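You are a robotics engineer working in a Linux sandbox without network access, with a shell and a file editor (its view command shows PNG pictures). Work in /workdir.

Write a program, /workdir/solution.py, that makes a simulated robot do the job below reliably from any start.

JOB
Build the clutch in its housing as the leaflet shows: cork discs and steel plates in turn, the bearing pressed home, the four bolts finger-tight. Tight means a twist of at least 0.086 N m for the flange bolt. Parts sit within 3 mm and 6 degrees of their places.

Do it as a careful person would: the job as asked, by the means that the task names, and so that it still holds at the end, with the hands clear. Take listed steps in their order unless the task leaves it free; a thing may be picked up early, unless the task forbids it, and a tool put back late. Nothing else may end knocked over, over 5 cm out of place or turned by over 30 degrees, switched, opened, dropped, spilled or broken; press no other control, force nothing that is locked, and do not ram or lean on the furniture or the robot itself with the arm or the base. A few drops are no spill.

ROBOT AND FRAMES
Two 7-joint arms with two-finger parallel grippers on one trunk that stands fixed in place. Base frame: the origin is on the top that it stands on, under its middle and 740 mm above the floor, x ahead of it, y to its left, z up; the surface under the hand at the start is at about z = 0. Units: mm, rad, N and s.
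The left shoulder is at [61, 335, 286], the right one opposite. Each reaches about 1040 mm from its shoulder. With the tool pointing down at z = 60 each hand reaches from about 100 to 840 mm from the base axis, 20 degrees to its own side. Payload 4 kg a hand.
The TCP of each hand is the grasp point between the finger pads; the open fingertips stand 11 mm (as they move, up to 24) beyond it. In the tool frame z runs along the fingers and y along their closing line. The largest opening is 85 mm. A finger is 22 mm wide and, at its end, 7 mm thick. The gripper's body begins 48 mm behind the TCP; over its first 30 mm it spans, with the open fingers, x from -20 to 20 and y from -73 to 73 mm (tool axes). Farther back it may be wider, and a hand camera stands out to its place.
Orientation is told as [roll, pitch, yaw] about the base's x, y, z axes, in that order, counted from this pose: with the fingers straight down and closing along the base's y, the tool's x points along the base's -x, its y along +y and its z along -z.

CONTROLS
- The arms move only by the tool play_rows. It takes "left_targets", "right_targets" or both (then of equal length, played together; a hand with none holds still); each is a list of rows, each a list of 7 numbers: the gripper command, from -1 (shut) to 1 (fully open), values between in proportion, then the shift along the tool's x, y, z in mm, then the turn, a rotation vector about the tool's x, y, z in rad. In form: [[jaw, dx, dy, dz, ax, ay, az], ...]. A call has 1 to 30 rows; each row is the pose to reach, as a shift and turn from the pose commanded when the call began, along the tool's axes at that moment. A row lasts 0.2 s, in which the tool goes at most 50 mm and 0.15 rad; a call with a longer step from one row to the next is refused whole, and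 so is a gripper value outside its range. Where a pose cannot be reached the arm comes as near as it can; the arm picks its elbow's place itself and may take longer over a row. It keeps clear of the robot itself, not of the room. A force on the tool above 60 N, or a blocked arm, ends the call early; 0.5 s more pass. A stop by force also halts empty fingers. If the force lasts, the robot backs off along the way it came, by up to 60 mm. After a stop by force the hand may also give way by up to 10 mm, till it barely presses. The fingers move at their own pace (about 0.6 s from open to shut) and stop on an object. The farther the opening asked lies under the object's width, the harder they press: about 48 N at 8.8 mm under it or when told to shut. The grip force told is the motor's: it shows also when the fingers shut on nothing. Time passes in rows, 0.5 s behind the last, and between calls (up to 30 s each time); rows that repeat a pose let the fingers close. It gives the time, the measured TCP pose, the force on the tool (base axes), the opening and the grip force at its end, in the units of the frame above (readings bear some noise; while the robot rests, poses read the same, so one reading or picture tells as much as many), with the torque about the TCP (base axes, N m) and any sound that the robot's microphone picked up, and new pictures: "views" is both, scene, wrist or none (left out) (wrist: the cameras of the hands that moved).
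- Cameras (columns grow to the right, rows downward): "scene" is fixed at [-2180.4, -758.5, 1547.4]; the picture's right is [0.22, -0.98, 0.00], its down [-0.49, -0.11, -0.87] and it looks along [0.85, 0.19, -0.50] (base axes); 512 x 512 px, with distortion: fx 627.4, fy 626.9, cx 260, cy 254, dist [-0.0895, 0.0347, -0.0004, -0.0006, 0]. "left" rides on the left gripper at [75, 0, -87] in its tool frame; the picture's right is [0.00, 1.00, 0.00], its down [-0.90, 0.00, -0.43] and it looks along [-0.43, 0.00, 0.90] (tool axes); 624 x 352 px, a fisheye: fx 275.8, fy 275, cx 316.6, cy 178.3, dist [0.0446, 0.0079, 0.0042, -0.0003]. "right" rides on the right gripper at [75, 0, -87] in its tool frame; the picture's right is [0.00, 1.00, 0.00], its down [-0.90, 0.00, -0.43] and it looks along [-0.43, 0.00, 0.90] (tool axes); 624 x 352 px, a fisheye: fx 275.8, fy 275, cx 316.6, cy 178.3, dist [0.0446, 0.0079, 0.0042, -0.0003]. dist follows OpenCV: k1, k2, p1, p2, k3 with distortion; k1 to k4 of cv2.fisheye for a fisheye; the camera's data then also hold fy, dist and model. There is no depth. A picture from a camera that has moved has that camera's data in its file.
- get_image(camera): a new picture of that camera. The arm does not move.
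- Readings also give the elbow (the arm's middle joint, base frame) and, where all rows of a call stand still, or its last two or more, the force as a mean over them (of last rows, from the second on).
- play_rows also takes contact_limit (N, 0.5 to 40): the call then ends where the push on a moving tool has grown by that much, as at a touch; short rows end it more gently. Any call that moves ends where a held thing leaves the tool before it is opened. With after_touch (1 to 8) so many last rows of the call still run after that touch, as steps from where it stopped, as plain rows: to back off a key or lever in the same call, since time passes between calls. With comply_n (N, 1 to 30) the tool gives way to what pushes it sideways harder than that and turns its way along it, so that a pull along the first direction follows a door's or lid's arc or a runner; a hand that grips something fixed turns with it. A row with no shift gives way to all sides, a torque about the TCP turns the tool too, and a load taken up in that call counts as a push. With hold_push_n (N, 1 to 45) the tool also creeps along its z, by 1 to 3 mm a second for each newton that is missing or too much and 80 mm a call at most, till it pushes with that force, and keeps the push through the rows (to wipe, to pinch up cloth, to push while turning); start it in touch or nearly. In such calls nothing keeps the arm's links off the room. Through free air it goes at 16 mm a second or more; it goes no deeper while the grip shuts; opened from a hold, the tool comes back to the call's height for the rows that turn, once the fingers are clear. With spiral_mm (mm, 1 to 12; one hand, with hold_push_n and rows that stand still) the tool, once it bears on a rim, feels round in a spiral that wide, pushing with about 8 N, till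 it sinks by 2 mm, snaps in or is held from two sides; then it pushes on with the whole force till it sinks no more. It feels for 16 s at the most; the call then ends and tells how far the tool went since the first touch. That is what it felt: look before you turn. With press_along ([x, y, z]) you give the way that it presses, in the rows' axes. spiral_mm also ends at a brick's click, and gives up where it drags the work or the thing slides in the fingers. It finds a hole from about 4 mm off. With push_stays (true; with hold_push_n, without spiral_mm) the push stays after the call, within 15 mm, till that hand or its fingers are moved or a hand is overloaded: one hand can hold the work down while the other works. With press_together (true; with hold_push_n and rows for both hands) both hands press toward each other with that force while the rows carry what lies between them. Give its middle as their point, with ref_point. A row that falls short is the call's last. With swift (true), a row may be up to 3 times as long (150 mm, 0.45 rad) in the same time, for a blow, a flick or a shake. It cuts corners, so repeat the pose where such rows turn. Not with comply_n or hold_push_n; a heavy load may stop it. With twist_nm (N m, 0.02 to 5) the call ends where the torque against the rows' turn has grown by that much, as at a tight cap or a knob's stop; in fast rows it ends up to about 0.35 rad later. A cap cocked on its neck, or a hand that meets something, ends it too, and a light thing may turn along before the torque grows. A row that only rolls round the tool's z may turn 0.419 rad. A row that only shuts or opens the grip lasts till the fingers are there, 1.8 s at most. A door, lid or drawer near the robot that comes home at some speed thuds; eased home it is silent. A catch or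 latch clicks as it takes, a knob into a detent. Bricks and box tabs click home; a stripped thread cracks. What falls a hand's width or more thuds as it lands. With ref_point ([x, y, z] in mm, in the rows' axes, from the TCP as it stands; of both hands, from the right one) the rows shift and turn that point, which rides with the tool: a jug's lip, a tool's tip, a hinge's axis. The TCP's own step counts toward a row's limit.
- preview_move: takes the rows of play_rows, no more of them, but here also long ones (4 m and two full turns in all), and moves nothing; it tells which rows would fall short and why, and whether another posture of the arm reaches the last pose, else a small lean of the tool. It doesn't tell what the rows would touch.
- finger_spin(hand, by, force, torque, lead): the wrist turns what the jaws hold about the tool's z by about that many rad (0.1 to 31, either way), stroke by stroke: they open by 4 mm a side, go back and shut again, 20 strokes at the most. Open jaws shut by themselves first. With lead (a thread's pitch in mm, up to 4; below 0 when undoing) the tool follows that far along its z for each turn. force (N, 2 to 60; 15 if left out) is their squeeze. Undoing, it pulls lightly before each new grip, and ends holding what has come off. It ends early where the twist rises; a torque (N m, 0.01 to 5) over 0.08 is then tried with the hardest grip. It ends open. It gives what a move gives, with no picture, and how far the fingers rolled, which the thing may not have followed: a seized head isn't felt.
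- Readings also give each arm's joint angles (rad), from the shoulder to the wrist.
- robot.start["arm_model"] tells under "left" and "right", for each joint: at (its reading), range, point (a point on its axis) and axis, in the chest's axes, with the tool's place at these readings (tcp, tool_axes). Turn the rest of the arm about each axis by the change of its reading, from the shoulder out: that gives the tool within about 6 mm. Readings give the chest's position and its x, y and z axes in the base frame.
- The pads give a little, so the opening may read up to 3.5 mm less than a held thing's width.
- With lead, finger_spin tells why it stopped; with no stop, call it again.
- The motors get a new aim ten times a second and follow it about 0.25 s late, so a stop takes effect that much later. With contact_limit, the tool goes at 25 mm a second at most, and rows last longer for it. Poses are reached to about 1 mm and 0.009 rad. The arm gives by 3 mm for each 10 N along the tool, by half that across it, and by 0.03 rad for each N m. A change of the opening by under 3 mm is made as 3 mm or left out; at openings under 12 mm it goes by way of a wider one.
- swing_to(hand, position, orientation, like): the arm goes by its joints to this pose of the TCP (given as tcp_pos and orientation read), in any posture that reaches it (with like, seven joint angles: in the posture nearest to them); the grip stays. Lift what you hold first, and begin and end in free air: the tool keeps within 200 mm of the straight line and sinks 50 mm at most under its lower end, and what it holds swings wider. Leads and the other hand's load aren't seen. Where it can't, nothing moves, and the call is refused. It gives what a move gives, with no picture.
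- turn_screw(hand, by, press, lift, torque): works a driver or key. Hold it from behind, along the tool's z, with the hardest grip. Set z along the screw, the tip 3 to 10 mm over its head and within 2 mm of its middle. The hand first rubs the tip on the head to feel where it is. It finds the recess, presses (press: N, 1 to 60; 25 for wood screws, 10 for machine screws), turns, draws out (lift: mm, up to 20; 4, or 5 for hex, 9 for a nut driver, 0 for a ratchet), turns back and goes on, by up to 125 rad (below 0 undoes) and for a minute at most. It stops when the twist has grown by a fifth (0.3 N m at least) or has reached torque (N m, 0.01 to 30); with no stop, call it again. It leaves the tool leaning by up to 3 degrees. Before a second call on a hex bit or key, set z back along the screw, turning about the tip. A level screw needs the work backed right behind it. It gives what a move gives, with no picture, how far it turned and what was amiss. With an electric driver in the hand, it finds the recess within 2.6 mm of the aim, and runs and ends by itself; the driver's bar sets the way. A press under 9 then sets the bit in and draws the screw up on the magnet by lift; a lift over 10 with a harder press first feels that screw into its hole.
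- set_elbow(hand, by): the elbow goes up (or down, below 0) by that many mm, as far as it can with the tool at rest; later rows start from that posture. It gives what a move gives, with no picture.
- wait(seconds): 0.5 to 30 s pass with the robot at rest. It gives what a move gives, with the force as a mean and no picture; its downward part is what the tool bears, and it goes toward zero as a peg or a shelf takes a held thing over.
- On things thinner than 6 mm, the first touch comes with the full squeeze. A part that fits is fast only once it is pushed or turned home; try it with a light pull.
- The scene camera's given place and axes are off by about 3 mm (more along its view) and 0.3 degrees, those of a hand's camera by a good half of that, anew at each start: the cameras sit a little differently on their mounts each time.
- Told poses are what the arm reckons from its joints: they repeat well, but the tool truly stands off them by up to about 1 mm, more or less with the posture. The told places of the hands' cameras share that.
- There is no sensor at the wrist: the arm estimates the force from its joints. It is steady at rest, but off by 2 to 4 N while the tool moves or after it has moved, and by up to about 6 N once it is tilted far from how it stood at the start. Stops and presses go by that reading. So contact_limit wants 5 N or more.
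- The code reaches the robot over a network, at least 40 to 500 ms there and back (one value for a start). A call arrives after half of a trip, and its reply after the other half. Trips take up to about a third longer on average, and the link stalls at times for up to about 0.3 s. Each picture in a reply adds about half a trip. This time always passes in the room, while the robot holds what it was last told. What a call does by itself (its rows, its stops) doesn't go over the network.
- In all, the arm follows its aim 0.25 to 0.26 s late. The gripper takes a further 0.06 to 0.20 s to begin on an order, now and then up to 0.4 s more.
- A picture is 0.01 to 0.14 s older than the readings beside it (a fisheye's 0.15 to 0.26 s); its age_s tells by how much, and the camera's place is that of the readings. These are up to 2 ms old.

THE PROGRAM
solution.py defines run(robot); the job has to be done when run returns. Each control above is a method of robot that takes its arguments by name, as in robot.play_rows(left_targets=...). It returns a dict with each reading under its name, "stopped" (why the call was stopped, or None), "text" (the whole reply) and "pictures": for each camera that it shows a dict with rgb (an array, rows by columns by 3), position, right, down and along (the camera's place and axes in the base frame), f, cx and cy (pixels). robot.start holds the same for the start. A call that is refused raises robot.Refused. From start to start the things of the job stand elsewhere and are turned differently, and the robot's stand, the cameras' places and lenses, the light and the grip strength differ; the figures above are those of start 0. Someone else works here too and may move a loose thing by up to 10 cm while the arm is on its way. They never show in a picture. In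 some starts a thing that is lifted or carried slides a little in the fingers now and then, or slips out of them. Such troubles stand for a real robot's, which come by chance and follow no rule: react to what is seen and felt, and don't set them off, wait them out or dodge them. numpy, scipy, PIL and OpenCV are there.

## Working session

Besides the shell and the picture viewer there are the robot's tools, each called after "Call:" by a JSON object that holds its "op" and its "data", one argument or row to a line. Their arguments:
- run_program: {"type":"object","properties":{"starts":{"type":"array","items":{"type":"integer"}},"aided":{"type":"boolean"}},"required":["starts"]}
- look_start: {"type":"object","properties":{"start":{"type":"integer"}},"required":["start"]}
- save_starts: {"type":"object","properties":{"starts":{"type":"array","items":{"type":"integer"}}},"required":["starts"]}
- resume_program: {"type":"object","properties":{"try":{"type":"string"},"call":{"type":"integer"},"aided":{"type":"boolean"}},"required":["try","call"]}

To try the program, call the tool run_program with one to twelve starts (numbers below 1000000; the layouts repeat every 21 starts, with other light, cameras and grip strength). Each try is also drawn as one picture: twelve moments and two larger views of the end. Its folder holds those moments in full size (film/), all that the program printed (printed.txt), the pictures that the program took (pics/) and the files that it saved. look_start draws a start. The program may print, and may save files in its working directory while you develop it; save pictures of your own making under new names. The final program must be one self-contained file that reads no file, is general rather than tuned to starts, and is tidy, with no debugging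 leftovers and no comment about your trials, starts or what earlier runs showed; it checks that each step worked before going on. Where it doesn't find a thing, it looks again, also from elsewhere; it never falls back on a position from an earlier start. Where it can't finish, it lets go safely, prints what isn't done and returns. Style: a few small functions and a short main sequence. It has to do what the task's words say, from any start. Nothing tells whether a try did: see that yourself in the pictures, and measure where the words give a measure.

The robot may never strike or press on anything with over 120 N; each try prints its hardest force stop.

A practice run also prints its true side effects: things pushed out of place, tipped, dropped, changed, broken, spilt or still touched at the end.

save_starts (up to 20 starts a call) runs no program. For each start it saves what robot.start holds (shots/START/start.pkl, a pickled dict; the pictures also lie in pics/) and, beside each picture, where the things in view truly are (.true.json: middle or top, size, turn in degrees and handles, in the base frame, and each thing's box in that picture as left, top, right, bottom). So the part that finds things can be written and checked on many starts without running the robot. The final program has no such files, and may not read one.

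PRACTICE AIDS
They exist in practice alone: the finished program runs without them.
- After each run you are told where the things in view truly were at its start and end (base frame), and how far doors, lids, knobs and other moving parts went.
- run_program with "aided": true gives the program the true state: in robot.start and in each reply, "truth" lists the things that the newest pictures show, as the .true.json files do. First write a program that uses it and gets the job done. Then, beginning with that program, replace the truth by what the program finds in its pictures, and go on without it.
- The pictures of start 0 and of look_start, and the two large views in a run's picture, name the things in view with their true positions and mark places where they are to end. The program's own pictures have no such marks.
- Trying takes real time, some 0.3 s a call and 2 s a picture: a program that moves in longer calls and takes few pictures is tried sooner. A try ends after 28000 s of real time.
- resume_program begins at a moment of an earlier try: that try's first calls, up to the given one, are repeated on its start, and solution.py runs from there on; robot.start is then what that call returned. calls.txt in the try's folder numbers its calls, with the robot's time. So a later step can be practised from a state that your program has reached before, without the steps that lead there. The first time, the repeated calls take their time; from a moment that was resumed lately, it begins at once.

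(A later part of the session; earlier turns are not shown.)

```bash
cd /workdir; cat src/a_geometry.py src/b_parts.py src/c_view.py
```

```text
"""Builds the clutch in its housing, step by step as the leaflet shows.

Poses are 4 x 4 matrices in the base frame, in mm. Each part is found by its colour in the hand
cameras' pictures, measured by fitting its edges, carried with a grasp that suits both ends of the
way, and looked at again once it is in.
"""
from bisect import bisect_left
from contextlib import suppress
from dataclasses import dataclass
from functools import cache, cached_property
from itertools import islice, product
from operator import itemgetter

import cv2
import numpy as np
from numpy import cos, pi, radians, sin
from numpy.linalg import inv, norm
from scipy import ndimage
from scipy.spatial.transform import Rotation

UP = np.array([0.0, 0.0, 1.0])
first = itemgetter(0)


class Trouble(Exception):
    """A step did not work; it may be tried again."""


# ---------------------------------------------------------------- geometry

def turn(x=0.0, y=0.0, z=0.0):
    """The pose that turns by this rotation vector."""
    pose = np.eye(4)
    pose[:3, :3] = cv2.Rodrigues(np.array([x, y, z], float))[0]
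    return pose


def shift(x=0.0, y=0.0, z=0.0):
    pose = np.eye(4)
    pose[:3, 3] = x, y, z
    return pose


def moved(pose, points):
    return np.asarray(points, float) @ pose[:3, :3].T + pose[:3, 3]


def rotvec(pose):
    return Rotation.from_matrix(pose[:3, :3]).as_rotvec()


def motion(step, about):
    """The motion that turns by step[3:] about a point and shifts by step[:3], in base axes."""
    return shift(*(about + step[:3])) @ turn(*step[3:]) @ shift(*-about)


def step_between(start, end):
    return np.r_[end[:3, 3] - start[:3, 3], rotvec(end @ inv(start))]


def straight(start, end, pace, turning):
    """Poses on the straight way from start to end, at most pace mm and turning rad apart."""
    step = step_between(start, end)
    count = int(max(norm(step[:3]) / pace, norm(step[3:]) / turning)) + 1
    return [motion(step * k / count, start[:3, 3]) @ start for k in range(1, count + 1)]


def unit(vectors):
    return vectors / (norm(vectors, axis=-1, keepdims=True) + 1e-12)


def around(count, start=0.0):
    return start + np.arange(count) * 2 * pi / count


def wrapped(angle):
    return (angle + pi) % (2 * pi) - pi


def lean(pose):
    return np.arccos(np.clip(pose[2, 2], -1, 1))


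def leaning(toward, by):
    """The turn that leans z toward this bearing and keeps y level."""
    return turn(z=toward) @ turn(y=by)


def gap(a, b):
    """The level distance between points."""
    return norm(np.asarray(a)[..., :2] - np.asarray(b)[..., :2], axis=-1)


def lattice(*axes):
    """All points whose coordinates are taken from the axes."""
    return np.stack(np.meshgrid(*axes, indexing='ij'), -1).astype(float)


def block(low, high, spacing):
    """Points that fill a box."""
    return lattice(*[np.linspace(a, b, int(abs(b - a) / spacing) + 2) for a, b in zip(low, high)]).reshape(-1, 3)


DOWN = turn(y=pi)


def tool_axes(yaw, pitch=0.0):
    """The tool pointing down, its camera looking toward yaw; pitch swings the fingers that way."""
    return turn(z=yaw) @ turn(y=-pitch) @ DOWN


# ---------------------------------------------------------------- the parts

def arc(radius, z, angles=None, at=(0, 0)):
    """Points on a level circle, each with its tangent."""
    a = around(max(20, int(radius * 1.3))) if angles is None else np.ravel(angles)
    return np.c_[at[0] + radius * cos(a), at[1] + radius * sin(a), z + 0 * a, -sin(a), cos(a), 0 * a]


def line(start, end, count):
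    start, end = np.array(start, float), np.array(end, float)
    points = start + (np.arange(count)[:, None] + 0.5) / count * (end - start)
    return np.c_[points, np.tile(unit(end - start), (count, 1))]


def placed(pose, edges):
    return np.c_[moved(pose, edges[:, :3]), edges[:, 3:] @ pose[:3, :3].T]


def repeated(count, *edges):
    """The edges, repeated evenly round the z axis."""
    return np.vstack([placed(turn(z=a), np.vstack(edges)) for a in around(count)])


@dataclass
class Grip:
    """A place where the pads can take a part."""
    frame: np.ndarray    # between the pads, with y along their closing line
    width: float
    depths: tuple        # how far the fingertips may reach past it, by preference
    cost: float = 0
    pitches: tuple = tuple(range(-165, 181, 15))   # how the tool may lean about that line, in degrees
    offsets: tuple = (0, 4, -4, 8.5, -8.5)         # how far from the pads' middle it may lie


@dataclass(eq=False)
class Kind:
    """A kind of part, standing on its origin the way it is built in."""
    name: str
    colour: str
    face: tuple          # the ring that shows its colour from above: inner radius, outer radius, height
    tubes: list          # its body: inner radius, outer radius, bottom, top, and x, y where off the axis
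    edges: list          # points on its sharp edges, with tangents
    grips: list = ()
    folds: int = 0       # how many ways round it fits; 0 for any
    sides: list = ()     # the tubes whose walls make its outline
    rests: tuple = ((0, 0),)   # how it lies still: its lean, and its roll about its own axis, in degrees

    def __post_init__(self):
        self.tubes = np.array([tuple(tube) + (0, 0)[:6 - len(tube)] for tube in self.tubes], float)
        self.edges = np.vstack(self.edges)
        self.rests = [turn(y=by) @ turn(z=roll) for by, roll in radians(self.rests)]
        self.radius, self.height = self.tubes[:, 1].max(), self.tubes[:, 3].max()
        self.small = self.radius < 12
        self.by_outline = bool(self.sides) and self.colour != 'black'   # told by the outline of its colour alone
        self.colours = [self.colour] + ['wood'] * (self.colour in ('gold', 'cork'))
        self.body = np.vstack([arc(r, z, around(int(r * 2) + 6), at)[:, :3]
                               for inner, outer, bottom, top, *at in self.tubes
                               for r, z in block((inner, bottom, 0), (outer, top, 0), 3.5)[::2, :2]])
        self.grips = [*self.grips, *(self.by_ends(rest) for rest in self.rests if 1 < lean(rest) < 2)]

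    def by_ends(self, rest):
        """The grip on both ends of the part as it lies so."""
        body = moved(rest, self.body)
        ends = np.array([body[abs(body[:, 0] - x) < 0.3].mean(0) for x in (body[:, 0].min(), body[:, 0].max())])
        return Grip(inv(rest) @ shift(*ends.mean(0)) @ turn(z=pi / 2), np.ptp(body[:, 0]), (4.5, 3), 1)

    def distance(self, points):
        """About how far points in the part's frame lie outside it; below 0 inside."""
        inner, outer, bottom, top, x, y = self.tubes.T
        r = np.hypot(points[..., :1] - x, points[..., 1:2] - y)
        z = points[..., 2:]
        radial = np.maximum(r - outer, np.where(inner > 0, inner - r, -outer))
        return np.maximum(radial, np.maximum(z - top, bottom - z)).min(-1)

    def outline(self, eye):
        """The edges, and the walls' outlines as seen from eye in the part's frame."""
        walls = [self.edges]
        for _, radius, bottom, top, _, _ in self.tubes[list(self.sides)]:
            spread = np.arccos(radius / max(np.hypot(*eye[:2]), radius))
            for a in np.arctan2(eye[1], eye[0]) + np.array([-spread, spread] if spread else []):
                at = radius * cos(a), radius * sin(a)
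                walls.append(line((*at, bottom + 1), (*at, top - 1), int(min(8, (top - bottom) / 1.6))))
        return np.vstack(walls)

    def resting(self, axes, point):
        """The pose with these axes in which the part stands on the level of the point, its middle over it."""
        return shift(*point) @ shift(*-moved(axes, (0, 0, self.height / 2))[:2],
                                     -moved(axes, self.body)[:, 2].min()) @ axes


def by_wall(angle, radius, z, width):
    """Grips on a ring's wall, with the camera on either side; both corners of a pad reach past the ring."""
    return [Grip(turn(z=angle) @ shift(radius, 0, z) @ turn(z=side), width,
                 z + 11 * abs(np.tan(radians(pitch))) + np.array([3.5, 2]), 0.03 * abs(pitch), (pitch,), (0,))
            for side, pitch in product((pi / 2, -pi / 2), range(-18, 19, 6))]


def by_corner(angle, radius, z, width):
    """Grips with one corner of each pad, which alone catch a thin ring that lies on something flat."""
    return [Grip(turn(z=angle) @ shift(radius, 0, z) @ turn(z=side), width, (z - 0.7,), 1.5, (25 * sign,), (9 * sign,))
            for side, sign in product((pi / 2, -pi / 2), (1, -1))]


POSTS = [(24 * cos(a), 24 * sin(a)) for a in radians([45, 225, 135, 315])]
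WALL = radians(np.linspace(9, 36, 6))

HOUSING = Kind(
    'housing', 'red', (68, 79, 8),
    [(56, 61.5, 34, 68), (0, 66, 0, 34), (0, 8, 34, 62), (0, 94, 0, 8)]
    + [(0, 22, 0, 8, *at) for at in product((-66, 66), repeat=2)],
    [repeated(8, arc(61.5, 68, WALL), arc(57.5, 68, WALL)), repeated(4, line((80, -78, 8), (80, 78, 8), 18))], folds=4)
WASHER = Kind(
    'thrust washer', 'gold', (12, 19, 4), [(11, 20, 0, 4)], [arc(r, z) for r in (11.1, 19.9) for z in (0.1, 3.9)],
    [Grip(shift(z=2), 40, (3.5, 2))])
CENTRE = Kind(
    'clutch centre', 'steel', (0, 54, 5),
    [(8, 54, 0, 4.5), (33, 37, 0, 27), (8, 15, 0, 23)] + [(3, 5, 0, 54, *at) for at in POSTS],
    [arc(53.6, 4.5), arc(32.7, 27), arc(36.8, 27), arc(15, 23)] + [arc(3, 54, at=at) for at in POSTS],
    [Grip(turn(z=pi / 4) @ shift(z=44), 58, (10, 7))], folds=4)
CORK = Kind(
    'cork disc', 'cork', (44, 54, 3), [(43.5, 55, 0, 3)],
    [arc(43.5, 3), repeated(8, arc(55, 3, radians(np.linspace(10, 35, 5))), line((61, -5, 2.5), (61, 5, 2.5), 3),
                            line((56, 6, 2.5), (60.5, 6, 2.5), 2), line((56, -6, 2.5), (60.5, -6, 2.5), 2))],
    by_wall(0, 51.5, 1.5, 19) + by_wall(0.34, 48.7, 1.5, 13) + by_wall(-0.34, 48.7, 1.5, 13)
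    + by_corner(pi / 8, 49.2, 1.5, 12), folds=8)
STEEL = Kind(
    'steel plate', 'steel', (41, 53, 2), [(37.5, 54, 0, 2)],
    [arc(54, 2), repeated(16, arc(41, 2, radians([-2, 2])), arc(37.5, 2, radians([8.5, 14])),
                          line((38.5, 3.6, 2), (40, 3.6, 2), 1), line((38.5, -3.6, 2), (40, -3.6, 2), 1))],
    by_wall(0, 45, 1, 18) + by_corner(pi / 16, 45.7, 1, 17), folds=16)
PLATE = Kind(
    'spring plate', 'steel', (0, 54, 8), [(6, 55, 0, 8), (11, 14.5, 8, 18)],
    [arc(55, 8), arc(14.5, 18), arc(12, 18)] + [arc(5.35, 8, at=at) for at in POSTS],
    [Grip(shift(z=13), 29, (3.5, 2.5))], folds=4)
BEARING = Kind(
    'bearing', 'blue', (6, 10, 9), [(0, 11, 0, 9)], [arc(9.6, 9, around(28)), arc(6.3, 9), arc(10.9, 0.5)],
    [Grip(shift(z=7), 22, (3.5, 2.5))])
PIN = Kind(
    'lifter pin', 'black', (0, 6, 11), [(0, 6.8, 8, 17), (0, 3.8, 1, 8), (0, 2.8, 0, 1)],
    [arc(6.7, 16.9), arc(6.7, 8), arc(3.75, 1), arc(2.8, 0)],
    [Grip(shift(z=12.5), 13.6, (3.5, 2.5))], sides=[0, 1], rests=((0, 0), (68, 0), (90, 0), (180, 0)))
SPRING = Kind(
    'spring', 'green', (0, 8, 12), [(0, 8.4, 0, 24)], [arc(8.4, 0.3), arc(8.4, 23.7)],
    [Grip(shift(z=19), 16.8, (7, 5))], sides=[0], rests=((0, 0), (90, 0)))
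BOLT = Kind(
    'flange bolt', 'gold', (0, 7, 15), [(0, 9.5, 14, 15.8), (0, 2.9, 1.3, 14), (0, 6, 15.8, 23.8), (0, 1.9, 0, 1.3)],
    [arc(9.4, 14.1, around(28)), arc(9.4, 15.6, around(28)), arc(1.9, 0.1, around(10)), arc(2.85, 1.4, around(10)),
     repeated(6, line((-3.46, 6, 23.8), (3.46, 6, 23.8), 3), line((6.9, 0, 17), (6.9, 0, 23.3), 3))],
    [Grip(shift(z=19.8), 12, (2.5, 1.8), 0.8)]
    + [Grip(shift(z=14.9) @ turn(z=roll), 19, (5, 3.5)) for roll in (0, pi / 6)],
    folds=6, sides=[1], rests=((106.4, 0), (112, 30), (62.5, 0), (180, 0)))


@dataclass(eq=False)
class Thing:
    kind: Kind
    pose: np.ndarray
    score: float = 0.0

    def distance(self, points):
        return self.kind.distance(moved(inv(self.pose), points))

    def meets(self, shape):
        """Whether it meets any of these balls (x, y, z, radius)."""
        near = shape[norm(shape[:, :3] - self.middle, axis=1) - shape[:, 3] < self.kind.radius + self.kind.height / 2]
        return len(near) > 0 and (self.distance(near[:, :3]) < near[:, 3]).any()

    def apart_from(self, other):
        offset = (self.middle - other.middle) * (1, 1, 0.2 if self.kind.small else 1)
        twins = self.kind is other.kind and norm(offset) < (8 if self.kind.small else 4)
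        return not twins and (other.distance(self.body) < -1).mean() < 0.15

    @property
    def middle(self):
        return moved(self.pose, (0, 0, self.kind.height / 2))

    @property
    def body(self):
        return moved(self.pose, self.kind.body)


# ---------------------------------------------------------------- pictures

MOUNT = shift(75, 0, -87.3) @ turn(y=-radians(25.5)) @ turn(z=pi / 2)
PAD_EDGES = np.vstack([edge for s in (1, -1) for edge in (
    line((11, s * 49.4, -25), (11, s * 49.4, -1), 8), line((11, s * 44.2, -25), (11, s * 44.2, 7), 8),
    line((11, s * 44.5, -25.8), (11, s * 48.2, -25.8), 4), line((11, s * 42.8, 8.1), (11, s * 44.2, 8.1), 3),
    line((-11, s * 42.8, -13), (-11, s * 42.8, 8), 8), line((-7, s * 42.55, 11.3), (7, s * 42.55, 11.3), 6))])
# Blocks that make a finger: half its width, its thickness, and from where to where behind its tip.
FINGER = ((11, 7, 0, 38), (7.5, 10.5, 6.5, 10), (7.5, 13, 10, 38), (15, 19, 38, 46), (19, 34, 46, 95))
BARE = -2
# For each colour: how high things of that colour stand, and its shades. A shade is the logarithms of
# red / green, blue / green and green, each taken against the bench's.
COLOURS = {'bench': (BARE, (0, 0, -0.3)), 'shadow': (BARE, (0, 0, -1.1)),
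           'steel': (18, (0.15, -0.13, 0.35)), 'black': (17, (0.13, -0.08, -0.7)),
           'cork': (15, (0.36, -0.3, 0)), 'wood': (12, (0.36, -0.5, 0.3)), 'gold': (20, (0.36, -0.76, 0)),
           'green': (25, (-0.24, -0.42, -0.4)), 'red': (21, (0.9, -0.15, -0.5)),
           'blue': (10, (-0.08, 0.17, -0.3), (0.09, 0.05, 0.5))}
DOT, DISC = (cv2.getStructuringElement(cv2.MORPH_ELLIPSE, (size, size)) for size in (5, 11))


def tip(opening):
    """How far the fingertips stand beyond the TCP."""
    return np.sqrt(57.0 ** 2 - (opening / 2 - 5.6) ** 2) - 32.6


def finger_distance(points, opening):
    """About how far points in the tool's frame lie outside the fingers."""
    x, y, behind = np.abs(points[..., 0]), np.abs(points[..., 1]) - opening / 2, tip(opening) - points[..., 2]
    return np.min([np.max([x - half, y - thick, -y, start - behind], 0) for half, thick, start, _ in FINGER], 0)


class View:
    """A hand camera's picture, with where the camera and the fingers were."""

    def __init__(self, picture, tool, opening, mount, bench):
        self.picture, self.tool, self.opening, self.mount, self.bench = picture, tool, opening, mount, bench
        self.pose = tool @ mount
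        self.eye = self.pose[:3, 3]
        self.focal = np.array([picture['f'], picture['fy']])
        self.centre = np.array([picture['cx'], picture['cy']])
        self.bend = np.r_[np.array(picture['dist'])[::-1], 1]
        self.rgb = cv2.GaussianBlur(np.asarray(picture['rgb'], np.float32), (0, 0), 0.6)
        self.size = np.array(self.rgb.shape[1::-1])
        self.masks, self.contrasts = {}, {}

    def from_tool(self):
        """The same view in the tool's frame."""
        return View(self.picture, np.eye(4), self.opening, self.mount, self.bench)

    def project(self, points):
        p = (points - self.eye) @ self.pose[:3, :3]
        r = np.hypot(p[..., 0], p[..., 1]) + 1e-9
        angle = np.arctan2(r, p[..., 2])
        return self.centre + self.focal * p[..., :2] * (angle * np.polyval(self.bend, angle ** 2) / r)[..., None]

    def nearest(self, pixels):
        """The rows and columns nearest to the pixels; the picture's border for those outside it."""
        whole = np.clip(np.rint(pixels), 0, self.size - 1).astype(int)
        return whole[..., 1], whole[..., 0]

    def read(self, image, points):
        return image[self.nearest(self.project(points))]

    @cached_property
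    def blind(self):
        """The pixels that show the fingers or lie at the picture's border."""
        blind = np.array(norm(lattice(*map(np.arange, self.size)) - self.centre, axis=-1).T > 300, np.uint8, order='C')
        blind[:3] = blind[-25:] = blind[:, :3] = blind[:, -3:] = 1
        for (half, thick, start, end), side in product(FINGER, (-1, 1)):
            inner = self.opening / 2
            corners = block((-half, side * inner, tip(self.opening) - start),
                            (half, side * (inner + thick), tip(self.opening) - end), 10)
            pixels = np.rint(self.project(moved(self.tool, corners))).astype(np.int32)
            cv2.fillConvexPoly(blind, cv2.convexHull(pixels), 1)
        return cv2.dilate(blind, np.ones((5, 5))) > 0

    @cached_property
    def colours(self):
        """For each pixel, the number of its colour; -1 where the view is blind."""
        red, green, blue = cv2.split(np.log((self.rgb + 8) / (self.bench + 8)).astype(np.float32))
        misses = [np.min([(red - green - r) ** 2 + (blue - green - b) ** 2 + (0.12 * (green - g)) ** 2
                          for r, b, g in shades], 0) for _, *shades in COLOURS.values()]
        return np.where(self.blind, -1, np.argmin(misses, 0)).astype(np.int8)

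    def showing(self, *colours):
        return np.isin(self.colours, [list(COLOURS).index(colour) for colour in colours])

    def mask(self, kind):
        """The pixels that show the colour of a kind of part, with small holes filled."""
        if kind not in self.masks:
            same = self.showing(*kind.colours).astype(np.float32)
            if kind.colour == 'black':   # glare and shadow count in part, and thin shadows do not count
                same += 0.9 * self.showing('steel', 'shadow')
                self.masks[kind] = cv2.morphologyEx(cv2.morphologyEx(same, cv2.MORPH_CLOSE, DOT), cv2.MORPH_OPEN, DOT)
            else:
                self.masks[kind] = cv2.morphologyEx(same, cv2.MORPH_CLOSE, DISC)
        return self.masks[kind]

    def contrast(self, kind):
        """For eight directions, how much the picture changes at every pixel; the mask, for a part told by outline."""
        key = kind if kind and kind.by_outline else None
        if key not in self.contrasts:
            soft = cv2.GaussianBlur(60 * self.mask(key) if key else self.rgb, (0, 0), 1.3 if key else 0.8)
            dx, dy = (np.atleast_3d(cv2.Sobel(soft, -1, *order)) / 3 for order in ((1, 0), (0, 1)))
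            change = np.array([norm(dx * cos(a) + dy * sin(a), axis=-1) for a in around(16)[:8]], np.float32)
            self.contrasts[key] = np.sqrt(np.minimum(change, 70))
        return self.contrasts[key]

    def silhouette(self, thing):
        """The pixels that the thing covers."""
        image = np.zeros(self.rgb.shape[:2], np.uint8)
        for _, radius, bottom, top, *at in thing.kind.tubes:
            rims = np.vstack([arc(radius, z, at=at)[:, :3] for z in (bottom, top)])
            pixels = np.rint(8 * self.project(moved(thing.pose, rims))).astype(np.int32)
            cv2.fillConvexPoly(image, cv2.convexHull(pixels), 1, shift=3)
        return image

    def sees(self, points, things=()):
        """Which of the points are in the picture and hidden by neither the fingers nor the things."""
        pixels = self.project(points)
        clear = (abs(pixels - self.size / 2) < self.size / 2 - 4).all(-1) & (norm(pixels - self.centre, axis=-1) < 300)
        ray = unit(self.eye - points)[:, None]
        for thing in things:
            steps = np.r_[1:8:0.7, 8:70:1.8][:, None]
            clear[clear] = thing.distance(points[clear, None] + steps * ray[clear]).min(1) > -0.35
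        steps = np.minimum(np.r_[70:140:2.0][:, None], norm(points - self.eye, axis=1)[:, None, None] - 1.5)
        return clear & (finger_distance(moved(inv(self.tool), self.eye - steps * ray), self.opening).min(1) > 0.4)

    def edges_of(self, thing, others=()):
        """The thing's edges that the view shows."""
        edges = placed(thing.pose, thing.kind.outline(moved(inv(thing.pose), self.eye)))
        if thing.kind.by_outline:
            behind = edges[:, None, :3] + np.r_[1:28:0.7][:, None] * unit(edges[:, :3] - self.eye)[:, None]
            edges = edges[thing.distance(behind).min(1) > -0.35]
        return edges[self.sees(edges[:, :3], {thing, *others})]

    def across(self, edges):
        """The edge points' pixels, and the directions across the edges there."""
        pixels = self.project(edges[:, :3])
        along = unit(self.project(edges[:, :3] + 0.05 * edges[:, 3:]) - pixels)
        return pixels, along[:, ::-1] * (-1, 1)

    def directions(self, edges):
        """Which of the eight directions runs across each edge."""
        normal = self.across(edges)[1]
        return np.rint(np.arctan2(normal[:, 1], normal[:, 0]) * 8 / pi).astype(int) % 8

    def match(self, edges, offsets, kind=None):
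        """For each offset of the edges, how well they then lie on the picture's."""
        rows, columns = self.nearest(self.project(edges[:, :3] + offsets[:, None]))
        return self.contrast(kind)[self.directions(edges), rows, columns].sum(1) / max(len(edges), 15)

    def ridges(self, points):
        """For eight directions, how plainly an edge runs across that direction at each point."""
        sharp = np.clip(self.contrast(None) - np.roll(self.contrast(None), 4, 0), 0, 4) * ~self.blind
        rows, columns = self.nearest(self.project(points))
        return np.array([cv2.dilate(np.uint8(8 * image), np.ones((3, 3)))[rows, columns] for image in sharp])

    def find_edges(self, edges, reach):
        """For each edge point, how many pixels off the picture's edge lies, and how strong that is."""
        pixels, normal = self.across(edges)
        steps = np.arange(-reach - 1.5, reach + 1.51, 0.5)
        at = (pixels[:, None] + steps[:, None] * normal[:, None]).T[::-1]
        profile = np.array([ndimage.map_coordinates(self.rgb[..., k], at, order=1, mode='nearest') for k in range(3)]).T
        slope = norm(profile[:, 4:] - profile[:, :-4], axis=-1)
        before, here, after, steps = slope[:, :-2], slope[:, 1:-1], slope[:, 2:], steps[3:-3]
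        peaks = np.where((here >= before) & (here >= after), np.sqrt(here) * np.exp(-0.5 * (steps / reach) ** 2), 0)
        best = np.arange(len(edges)), peaks.argmax(1)
        between = (after - before)[best] / (2 * (2 * here - before - after)[best] + 1e-6)
        return steps[best[1]] + 0.5 * np.clip(between, -1, 1), np.where(peaks[best] > 0, here[best], 0)

    def pull(self, edges, reach, about):
        """Rows (Jacobian | offset | weight) for the step about a point that lays the edges on the picture's."""
        points = edges[:, :3]
        pixels, normal = self.across(edges)
        offset, strength = self.find_edges(edges, reach)
        slope = np.stack([((self.project(points + d) - pixels) * normal).sum(1) for d in np.eye(3) * 0.01], 1) * 100
        return np.c_[slope, np.cross(points - about, slope), offset, np.clip(strength / 20 - 0.3, 0, 1) ** 2]


def robust_step(rows, reach, off, give):
    """The step that best meets the pulls, while off + step stays within about give."""
    slopes, offset, weight = rows[:, :6], rows[:, 6], rows[:, 7]
    step, stiffness = np.zeros(6), np.array(give, float) ** -2
    for _ in range(5):
        trusted = slopes.T * weight / (1 + ((offset - slopes @ step) / (0.3 * reach)) ** 2)
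        step = np.linalg.solve(trusted @ slopes + np.diag(stiffness), trusted @ offset - off * stiffness)
    return step


def fit_together(things, views, others, give, reaches=(4, 3, 2, 1.5, 1.5)):
    """The motion that lays the things' edges on the views', and the share of them that then lie there."""
    step, about = np.zeros(6), things[0].middle
    for reach in (*reaches, None):
        there = [Thing(thing.kind, motion(step, about) @ thing.pose) for thing in things]
        edges = [np.vstack([view.edges_of(thing, [*there, *others]) for thing in there]) for view in views]
        if reach:
            rows = np.vstack([view.pull(seen, reach, about + step[:3]) for view, seen in zip(views, edges)])
            step = step + robust_step(rows, reach, step, give)
    offset, strength = np.hstack([view.find_edges(seen, 1.5) for view, seen in zip(views, edges)])
    return motion(step, about), ((np.abs(offset) < 0.9) & (strength > 9)).sum() / max(len(offset), 15)


def fit(thing, views, others, give, reaches=(4, 3, 2, 1.5, 1.5)):
    change, score = fit_together([thing], views, others, give, reaches)
    return Thing(thing.kind, change @ thing.pose, score)


def calibrated(pictures):
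    """Where a camera truly sits on its hand, told from the open fingers; and the bench's colour in it."""
    pixels = np.array([picture['rgb'] for picture in pictures], np.float32)
    red, green, blue = np.moveaxis(pixels, -1, 0)
    bench = np.median(pixels[(blue > 1.1 * red) & (blue > 0.95 * green) & (blue > 50)], 0)
    view = View({**pictures[0], 'rgb': 255 * (np.median(pixels, 0) / 255) ** 0.6}, np.eye(4), 85, MOUNT, bench)
    offsets = block((-5, -5, -5), (5, 5, 5), 0.5)
    step = np.r_[offsets[view.match(PAD_EDGES, offsets).argmax()], 0, 0, 0]
    for reach in (2, 1.5, 1.5, 1.5):
        rows = view.pull(placed(motion(step, 0 * UP), PAD_EDGES), reach, step[:3])
        step = step + robust_step(rows, reach, step, (10, 10, 10, 0.004, 0.004, 0.004))
    return inv(motion(step, 0 * UP)) @ MOUNT, bench
```

```bash
cd /workdir; cat src/d_find.py src/e_arm.py
```

```text
# ---------------------------------------------------------------- finding and measuring

CELL = 2.0
FIXED = 1e-3
RAILS, CROSSBARS, CLUTCH_TOP = 12, 6, 68.5   # the heights of the racks and of the spring plate once it is in
TILTS = [np.eye(4)] + [turn(0.16 * cos(a), 0.16 * sin(a)) for a in around(6)]


def shown(view, points, *colours):
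    """Which of the points show one of the colours."""
    return view.read(view.showing(*colours), points)


def spots(kind, views, cells, levels):
    """The points over the cells where the views show the kind's colour in its shape: (match, point), best first."""
    inner, outer, _ = kind.face
    steps = CELL * np.arange(-(outer // CELL) - 5, outer // CELL + 6)
    r = norm(lattice(steps, steps), axis=-1)
    face, rim = (r >= inner) & (r <= outer), (abs(r - outer - 7) <= 2) | (abs(r - inner + 9) <= 3)

    def match(view, z):
        colours = view.read(view.colours, cells + z * UP)
        same = colours == list(COLOURS).index(kind.colour)
        alike = view.read(view.mask(kind), cells + z * UP) == 1 if kind.small else same
        return (cv2.filter2D(same.astype(np.float32), -1, face / face.sum())
                - cv2.filter2D((alike | (colours < 0)).astype(np.float32), -1, rim / rim.sum())).clip(0)

    matches = np.array([np.sort([match(view, z) for view in views], 0)[-2:].mean(0) for z in levels])
    best, points = matches.max(0), cells + np.array(levels)[matches.argmax(0)][..., None] * UP
    found = []
    peaks = (best > 0.08) & (best == ndimage.maximum_filter(best, 7))
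    for value, point in sorted(zip(best[peaks], points[peaks]), key=lambda spot: -spot[0]):
        if all(gap(point, other) > min(1.6 * kind.radius, 40) for _, other in found):
            found.append((value, point))
    return found


def by_rims(kind, point, views):
    """Poses of a large part's face near the point, leaning any way, at which its rims lie on the views' edges."""
    margin, size, corner = 29, (110, 110, 48), np.r_[point[:2] - 55 * CELL, 0]
    ridges = [view.ridges(corner + CELL * lattice(*[np.arange(-margin, n + margin) for n in size])) for view in views]
    rims = np.vstack([arc(radius, top, around(int(radius / 3) + 6))
                      for *radii, _, top, aside, _ in kind.tubes for radius in radii if radius > 10 and not aside])
    guesses, found = [], []
    for axes in [leaning(a, by) for by in np.arange(0, 1.2, 0.12) for a in around(int(50 * sin(by)) + 1)]:
        edges, total = placed(axes @ shift(z=-kind.face[2]), rims), np.zeros(size, np.uint16)
        for view, ridge in zip(views, ridges):
            cells = np.rint(edges[:, :3] / CELL).astype(int) + margin
            for direction, (i, j, k) in zip(view.directions(placed(shift(*point), edges)), cells):
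                total += ridge[direction, i:i + size[0], j:j + size[1], k:k + size[2]]
        guesses.append((total.max(), shift(*corner + CELL * np.array(np.unravel_index(total.argmax(), size))) @ axes))
    for _, pose in sorted(guesses, key=first, reverse=True):
        if all(norm(pose[:3, 3] - other[:3, 3]) > 10 for other in found):
            found.append(pose)
    return found[:8]


def orientations(kind):
    """The ways in which a loose part may be turned."""
    if kind.sides:
        return [leaning(a, by) for by in radians(range(0, 91 if kind is SPRING else 181, 15))
                for a in around(int(20 * sin(by)) + 1)]
    yaws = around(96)[:96 // kind.folds] if kind.folds else [0]
    return [tilt @ turn(z=yaw) for yaw in yaws for tilt in (TILTS[:1] if kind is HOUSING else TILTS)]


def likeness(thing, views, others=()):
    """How well the part's colour in the views covers its face, or agrees with its silhouette."""
    kind = thing.kind
    if kind.sides:
        both = either = 0
        for view in views:
            inside = view.silhouette(thing)
            near = (cv2.dilate(inside, DISC) > 0) & ~view.blind
            both += np.minimum(inside, view.mask(kind))[near].sum()
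            either += np.maximum(inside, view.mask(kind) == 1)[near].sum()
        return both / max(either, 100)
    inner, outer, z = kind.face
    points = moved(thing.pose, np.vstack([arc(r, z)[:, :3] for r in np.linspace(inner + 1, outer - 1, 3)]))
    hits = np.hstack([shown(view, points[view.sees(points, [thing, *others])], *kind.colours) for view in views])
    return hits.sum() / max(len(hits), 15)


def merit(thing, views, others):
    return thing.score + (5 if thing.kind.by_outline else 1) * likeness(thing, views, others)


def at_rest(thing, rest, views, others):
    """The thing, laid in this way on the nearest level on which such a part lies, and fitted there."""
    kind, pose = thing.kind, thing.pose
    toward = np.arctan2(pose[1, 2], pose[0, 2])
    axes = turn(z=toward) @ (rest if kind.small else inv(leaning(toward, lean(pose))) @ shift(*-pose[:3, 3]) @ pose)
    bottom = thing.middle[2] - moved(kind.resting(axes, 0 * UP), (0, 0, kind.height / 2))[2]
    levels = [(0, 4.5), (RAILS, 2.5 * (kind in (CORK, STEEL))), (CLUTCH_TOP, 6 * kind.small)]
    level = next((level for level, within in levels if abs(max(bottom, 0) - level) < within), bottom)
    guess = Thing(kind, kind.resting(axes, (*thing.middle[:2], level)))
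    return fit(guess, views, others, (3, 3, 2 if level == bottom else FIXED, FIXED, FIXED, 0.2), (2, 1.5, 1.5))


def best_guesses(kind, poses, offsets, views):
    """The part in each of the poses, shifted by the offset at which it best matches the views; the best first."""
    guesses = []
    for pose in poses:
        matches = sum(view.match(view.edges_of(Thing(kind, pose)), offsets, kind) for view in views)
        guesses.append(Thing(kind, shift(*offsets[matches.argmax()]) @ pose, matches.max()))
    return sorted(guesses, key=lambda guess: -guess.score)


def measure(kind, face, views, others):
    """The part whose coloured face has roughly this pose, fitted to the views."""
    offsets = lattice(*[np.arange(-2.4, 2.5, 1.2)] * 2, np.arange(-6, 6.1, 1.5)).reshape(-1, 3)
    poses = [face @ axes @ shift(z=-kind.face[2]) for axes in orientations(kind)]
    guesses = best_guesses(kind, poses, offsets, views)
    reaches = (2, 1.5, 1.5) if kind.small else (4, 3, 2, 1.5, 1.5)
    free = [fit(guess, views, others, (3, 3, 3, 0.1, 0.1, 0.1), reaches) for guess in guesses[:5]]
    rested = []
    for rest in kind.rests:
        starts = [thing for thing in free if abs(lean(thing.pose) - lean(rest)) < 0.3][:3]
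        starts += [guess for guess in guesses if abs(lean(guess.pose) - lean(rest)) < 0.15][:2]
        rested += [at_rest(thing, rest, views, others) for thing in starts]

    def worth(thing):
        plausible = (thing in rested) * (1 + kind.small * (thing.body[:, 2].min() < 1))
        return merit(thing, views, others) + (0.3 if kind.small else 0.12) * plausible

    thing = max(rested + [thing for thing in free if thing.body[:, 2].min() > -1] or free, key=worth)
    if kind.small and thing not in rested:
        toward = np.arctan2(thing.pose[1, 2], thing.pose[0, 2])
        thing.pose = shift(*thing.pose[:3, 3]) @ leaning(toward, lean(thing.pose))
    if kind is WASHER:
        thing.pose = thing.pose @ turn(z=wood_bearing(thing, views, -8) - pi / 2)
    return thing


def in_fingers(load, view):
    """A large held part, fitted to a view in the tool's frame: as it was taken, unless it has plainly slid."""
    edges, guesses = view.edges_of(load), []
    offsets = lattice(np.arange(-6, 6.1), [0], np.arange(-3, 8.1)).reshape(-1, 3)
    for pitch, yaw in product(np.linspace(-0.3, 0.3, 11), np.linspace(-0.09, 0.09, 5)):
        change = motion(np.array([0, 0, 0, 0, pitch, yaw]), (tip(view.opening) - 3) * UP)
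        matches = view.match(placed(change, edges), offsets)
        guesses.append((matches.max(), Thing(load.kind, shift(*offsets[matches.argmax()]) @ change @ load.pose)))
    stayed, slid = (fit(guess, [view], [], (2, 2, 2, 0.08, 0.08, 0.08)) for guess in (load, max(guesses, key=first)[1]))
    return slid if slid.score > stayed.score + 0.08 else stayed


def over_seat(home, rise, views, others):
    """The part as it lies at its seat, or a large one up to so far above it; None if it is not there."""
    best = seated = fit(home, views, others, (0.5, 0.5, 2, 0.02, 0.02, 0.04), (3, 2, 1.5, 1.5))
    if home.kind is PIN:   # its plain top hides the bearing's bore and inner ring
        top = moved(seated.pose, np.vstack([arc(radius, PIN.height)[:, :3] for radius in (1, 3, 4.5)]))
        plain = all(np.log(view.read(view.rgb, top) + 8).std(0).max() < 0.22 for view in views)
        return seated if plain and likeness(seated, views) > 0.55 else None
    if home.kind is SPRING:   # its post shows through it, and once round that it slides home by itself
        return home if seated.score > 0.4 and likeness(seated, views) > 0.38 else None
    if not home.kind.small:
        offsets = lattice([-1.5, 0, 1.5], [-1.5, 0, 1.5], np.arange(3, rise + 4, 1.5)).reshape(-1, 3)
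        guesses = best_guesses(home.kind, [home.pose @ tilt for tilt in TILTS], offsets, views)[:3]
        hanging = [fit(guess, views, others, (2, 2, 2, 0.08, 0.08, 0.08), (3, 2, 1.5, 1.5)) for guess in guesses]
        best = max([seated, *hanging], key=lambda thing: merit(thing, views, others) + 0.05 * (thing is seated))
    return best if convincing(best, views, others) else None


def wood_bearing(thing, views, z):
    """On which two sides of its middle wood lies under the thing: along the washer's board, across a ring's rails."""
    angles = around(48)
    wood = sum(shown(view, moved(thing.pose, arc(31, z, angles)[:, :3]), 'wood', 'cork', 'gold') for view in views)
    return np.angle(wood @ np.exp(2j * angles)) / 2


def convincing(thing, views, others):
    """Whether both the edges and the colours speak for the thing."""
    colours = likeness(thing, views, others)
    return thing.score > 0.4 and colours > 0.45 and thing.score + colours > 1.12


def clutter(views, thing):
    """A function that tells up to what height other things may stand at points, by the colours there."""
    images, own = [], np.vstack([thing.body, moved(thing.pose, thing.kind.edges[:, :3])])
    for view in views:
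        heights = np.array([colour[0] for colour in COLOURS.values()] + [26], np.float32)[view.colours]
        for pixel, radius in zip(view.project(own), 2.8 * view.focal[0] / norm(own - view.eye, axis=1)):
            cv2.circle(heights, (round(pixel[0]), round(pixel[1])), round(radius), BARE, -1)
        images.append(cv2.dilate(cv2.erode(heights, np.ones((4, 4))), np.ones((6, 6))))
    on_rack = thing.kind is STEEL and abs(thing.pose[2, 3] - RAILS) < 2
    rack = inv(thing.pose @ turn(z=wood_bearing(thing, views, 0) if on_rack else 0))

    def heights_at(points):
        heights = np.min([view.read(image, points) for view, image in zip(views, images)], 0)
        return np.where(on_rack and (heights == RAILS) & (abs(moved(rack, points)[..., 0]) < 22), CROSSBARS, heights)

    return heights_at


def bench_and_leaflet(views, cells):
    """The cells where loose parts may lie; the frame of the leaflet's foot, and half its width."""
    bare = np.any([shown(view, cells, 'bench', 'shadow') for view in views], 0).astype(np.uint8)
    _, labels, stats, _ = cv2.connectedComponentsWithStats(cv2.morphologyEx(bare, cv2.MORPH_OPEN, np.ones((9, 9))))
    left, top, width, height, _ = stats[1 + stats[1:, 4].argmax()]
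    bench = np.zeros(bare.shape, bool)
    bench[top + 5:top + height - 5, left + 5:left + width - 5] = True
    covered = (bench & (bare == 0) & (cells[..., 0] > 400)).astype(np.uint8)
    covered = cv2.morphologyEx(covered, cv2.MORPH_OPEN, np.ones((62, 62)))
    if not covered.any():
        raise Trouble('the leaflet was not found')
    corners = cv2.boxPoints(cv2.minAreaRect(cells[covered > 0][:, :2].astype(np.float32)))
    right, left = sorted(sorted(corners, key=lambda corner: corner[0])[:2], key=lambda corner: corner[1])
    foot = shift(*(left + right) / 2) @ turn(z=np.arctan2(right[0] - left[0], left[1] - right[1]))
    half = norm(left - right) / 2
    local = moved(inv(foot), cells)
    return bench & ((local[..., 0] < -3) | (np.abs(local[..., 1]) > half + 3)), foot, half


# ---------------------------------------------------------------- the arms

SHOULDER = np.array([60.0, 330.0, 285.8])
UPPER_ARM, FOREARM, WRIST = 420.8, 314.3, 309.5
JOINT_LIMITS = np.array([2.95, 2.1, 2.95, 2.47, 2.95, 1.97, 2.85])
OPEN = 85.0


def balls(points, radius):
    return np.c_[points, np.full(len(points), radius)]


def lowest(shape):
    return (shape[:, 2] - shape[:, 3]).min()


def strain(joints):
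    """A cost that grows toward the joints' stops and as the arm stretches."""
    return 0.5 * ((joints / JOINT_LIMITS) ** 6).sum() + max(0, 1 - joints[3])


@cache
def hand_balls(opening):
    """Balls (x, y, z, radius) in the tool's frame that fill the fingers, the gripper and its camera."""
    end, knuckles = tip(opening), 62 + opening / 8
    fingers = [balls(block((-half, side * opening / 2, end - start), (half, side * (opening / 2 + thick), end - stop),
                           4.5 if stop < 40 else 12), 0.5 if stop < 40 else 3)
               for (half, thick, start, stop), side in product(FINGER, (-1, 1))]
    return np.vstack([*fingers, balls(block((-20, -knuckles, -95), (20, knuckles, -55), 18), 4),
                      balls(block((-45, -25, -125), (95, 25, -80), 18), 9),
                      balls(block((0, 0, -WRIST), (0, 0, -120), 30)[::4], 48)])


class Arm:
    """One arm with its gripper and camera."""

    def __init__(self, robot, side):
        self.robot, self.side, self.reply = robot, side, robot.start
        self.sign = 1 if side == 'left' else -1
        self.mirror = np.diag([1.0, self.sign, 1.0, 1.0])
        self.rest = shift(60, self.sign * 660, 330) @ tool_axes(-self.sign * pi / 2)
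        self.middle = self.posture(shift(380, self.sign * 330, 330) @ tool_axes(pi))
        self.asked = OPEN
        self.optics = None   # the camera's true mount, and the bench's colour in it
        self.load = None     # the thing that the fingers took, in the tool's frame
        self.span = 0        # its width between them
        self.mishaps = []    # joint angles at which a try failed
        self.heard = ''

    def reading(self, name):
        return np.array(self.reply[f'{self.side}_{name}'], float)

    @property
    def pose(self):
        roll, pitch, yaw = self.reading('orientation')
        return shift(*self.reading('tcp_pos')) @ turn(z=yaw) @ turn(y=pitch) @ turn(x=roll) @ DOWN

    @property
    def joints(self):
        return self.reading('joint angles')

    @property
    def opening(self):
        return float(self.reading('grip_width'))

    @property
    def holds(self):
        return abs(self.opening + 1 - self.span) < 4 and 'left the tool' not in (self.reply.get('stopped') or '')

    @property
    def carried(self):
        return Thing(self.load.kind, self.pose @ self.load.pose)

    @property
    def downward(self):
        return (-self.pose[2, :3]).tolist()

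    @property
    def resting(self):
        return gap(self.pose[:3, 3], self.rest[:3, 3]) < 20

    def links(self, joints):
        """The frames of the elbow, the wrist and the tool at these joint angles."""
        elbow = shift(*SHOULDER) @ turn(z=-joints[0]) @ turn(y=joints[1]) @ turn(z=joints[2]) @ shift(z=UPPER_ARM)
        wrist = elbow @ turn(y=joints[3]) @ shift(z=FOREARM)
        tool = wrist @ turn(z=joints[4]) @ turn(y=joints[5]) @ turn(z=joints[6] - pi) @ shift(z=WRIST)
        return self.mirror @ np.array([elbow, wrist, tool]) @ self.mirror

    def posture(self, tool, like=None):
        """Joint angles for a tool pose, the elbow up, or near to given angles; None if out of reach."""
        tool = self.mirror @ tool @ self.mirror
        wrist = tool[:3, 3] - WRIST * tool[:3, 2] - SHOULDER
        bend = np.arccos(np.clip((wrist @ wrist - UPPER_ARM ** 2 - FOREARM ** 2) / (2 * UPPER_ARM * FOREARM), -1, 1))
        rise = np.arccos(unit(wrist)[2]) - np.arctan2(FOREARM * sin(bend), UPPER_ARM + FOREARM * cos(bend))
        bearing = np.arctan2(wrist[1], wrist[0])
        hand = turn(y=-rise - bend) @ turn(z=-bearing) @ tool @ turn(z=pi)
        angles = np.array([-bearing, rise, 0, bend, np.arctan2(hand[1, 2], hand[0, 2]),
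                           np.arccos(min(hand[2, 2], 1)), np.arctan2(hand[2, 1], -hand[2, 0])])
        flipped = np.r_[angles[:4], wrapped(angles[4] + pi), -angles[5], wrapped(angles[6] + pi)]
        options = [q for q in (angles, flipped) if (abs(q) < JOINT_LIMITS).all() and min(bend, angles[5]) > 0.3
                   and (like is None or abs(q - like).max() < 1.2)]
        return min(options, key=lambda q: abs(q[4]), default=None)

    def shape(self, tool, joints=None, opening=None):
        """Balls that fill the hand at this pose, what it holds, and the forearm at these joint angles."""
        parts = [hand_balls(round(self.opening if opening is None else opening))]
        if self.load:
            parts.append(balls(self.load.body[::3], 1.5))
        shape = np.vstack(parts)
        shape[:, :3] = moved(tool, shape[:, :3])
        return shape if joints is None else np.vstack([shape, self.forearm(joints)])

    def forearm(self, joints):
        return balls(np.linspace(*self.links(joints)[:2, :3, 3], 7), 55)

    def raised(self, tool, height):
        """The tool pose, lifted until no part of the hand or its load is under that height."""
        return shift(z=max(0, height - lowest(self.shape(tool, None, 10)))) @ tool

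    def call(self, control, **arguments):
        """Runs a control; tells whether nothing stopped it."""
        self.reply = control(**arguments)
        self.heard += ''.join(row for row in self.reply['text'].splitlines() if 'heard' in row)
        if self.load and 'left the tool' in (self.reply['stopped'] or ''):
            raise Trouble(f'the {self.load.kind.name} slipped out')
        return not self.reply['stopped']

    def play(self, poses, **options):
        """Plays tool poses that are given in the tool's own frame."""
        jaw = float(np.clip(2 * self.asked / OPEN - 1, -1, 1))
        rows = [[jaw, *pose[:3, 3].tolist(), *rotvec(pose).tolist()] for pose in poses]
        return self.call(self.robot.play_rows, **{f'{self.side}_targets': rows}, **options)

    def move(self, target, pace=45.0, **options):
        """Goes straight to the target by pace mm a row; tells whether nothing stopped it."""
        start = self.pose
        step = step_between(start, target)
        if norm(step[:3]) < 0.2 and norm(step[3:]) < 0.004:
            return True
        poses = straight(start, target, max(pace, norm(step[:3]) / 28), 0.13)
        return self.play([inv(start) @ pose for pose in poses + poses[-1:]], **options)

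    def reach(self, target, pace=45.0, within=2.5):
        """Goes straight to the target, and corrects until the readings say that it is there."""
        for _ in range(4):
            if not self.move(target, pace):
                raise Trouble(f"the {self.side} arm was stopped: {self.reply['stopped']}")
            miss = step_between(self.pose, target)
            miss = max(norm(miss[:3]), 50 * norm(miss[3:]))
            if miss < within:
                return
        if miss > 2.5:
            raise Trouble(f'the {self.side} arm fell short')

    def swing(self, joints, target=None, splits=3):
        """Goes by the joints, in halves where the whole way bends too far."""
        target = self.links(joints)[2] if target is None else target
        angles = Rotation.from_matrix((target @ DOWN)[:3, :3]).as_euler('xyz')
        try:
            if not self.call(self.robot.swing_to, hand=self.side, position=target[:3, 3].tolist(),
                             orientation=angles.tolist(), like=joints.tolist()):
                raise Trouble(f"the {self.side} arm was stopped: {self.reply['stopped']}")
        except self.robot.Refused as refusal:
            if not splits:
                raise Trouble(f'the {self.side} arm found no way: {refusal}')
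            self.swing((self.joints + joints) / 2, None, splits - 1)
            self.swing(joints, target, splits - 1)

    def grip(self, opening):
        opening = min(opening, OPEN)
        if opening != self.asked:
            self.asked = opening
            self.play([np.eye(4)] * 2)

    def picture(self):
        return self.robot.get_image(camera=self.side)['pictures'][self.side]

    def look(self):
        return View(self.picture(), self.pose, self.opening, *self.optics)
```

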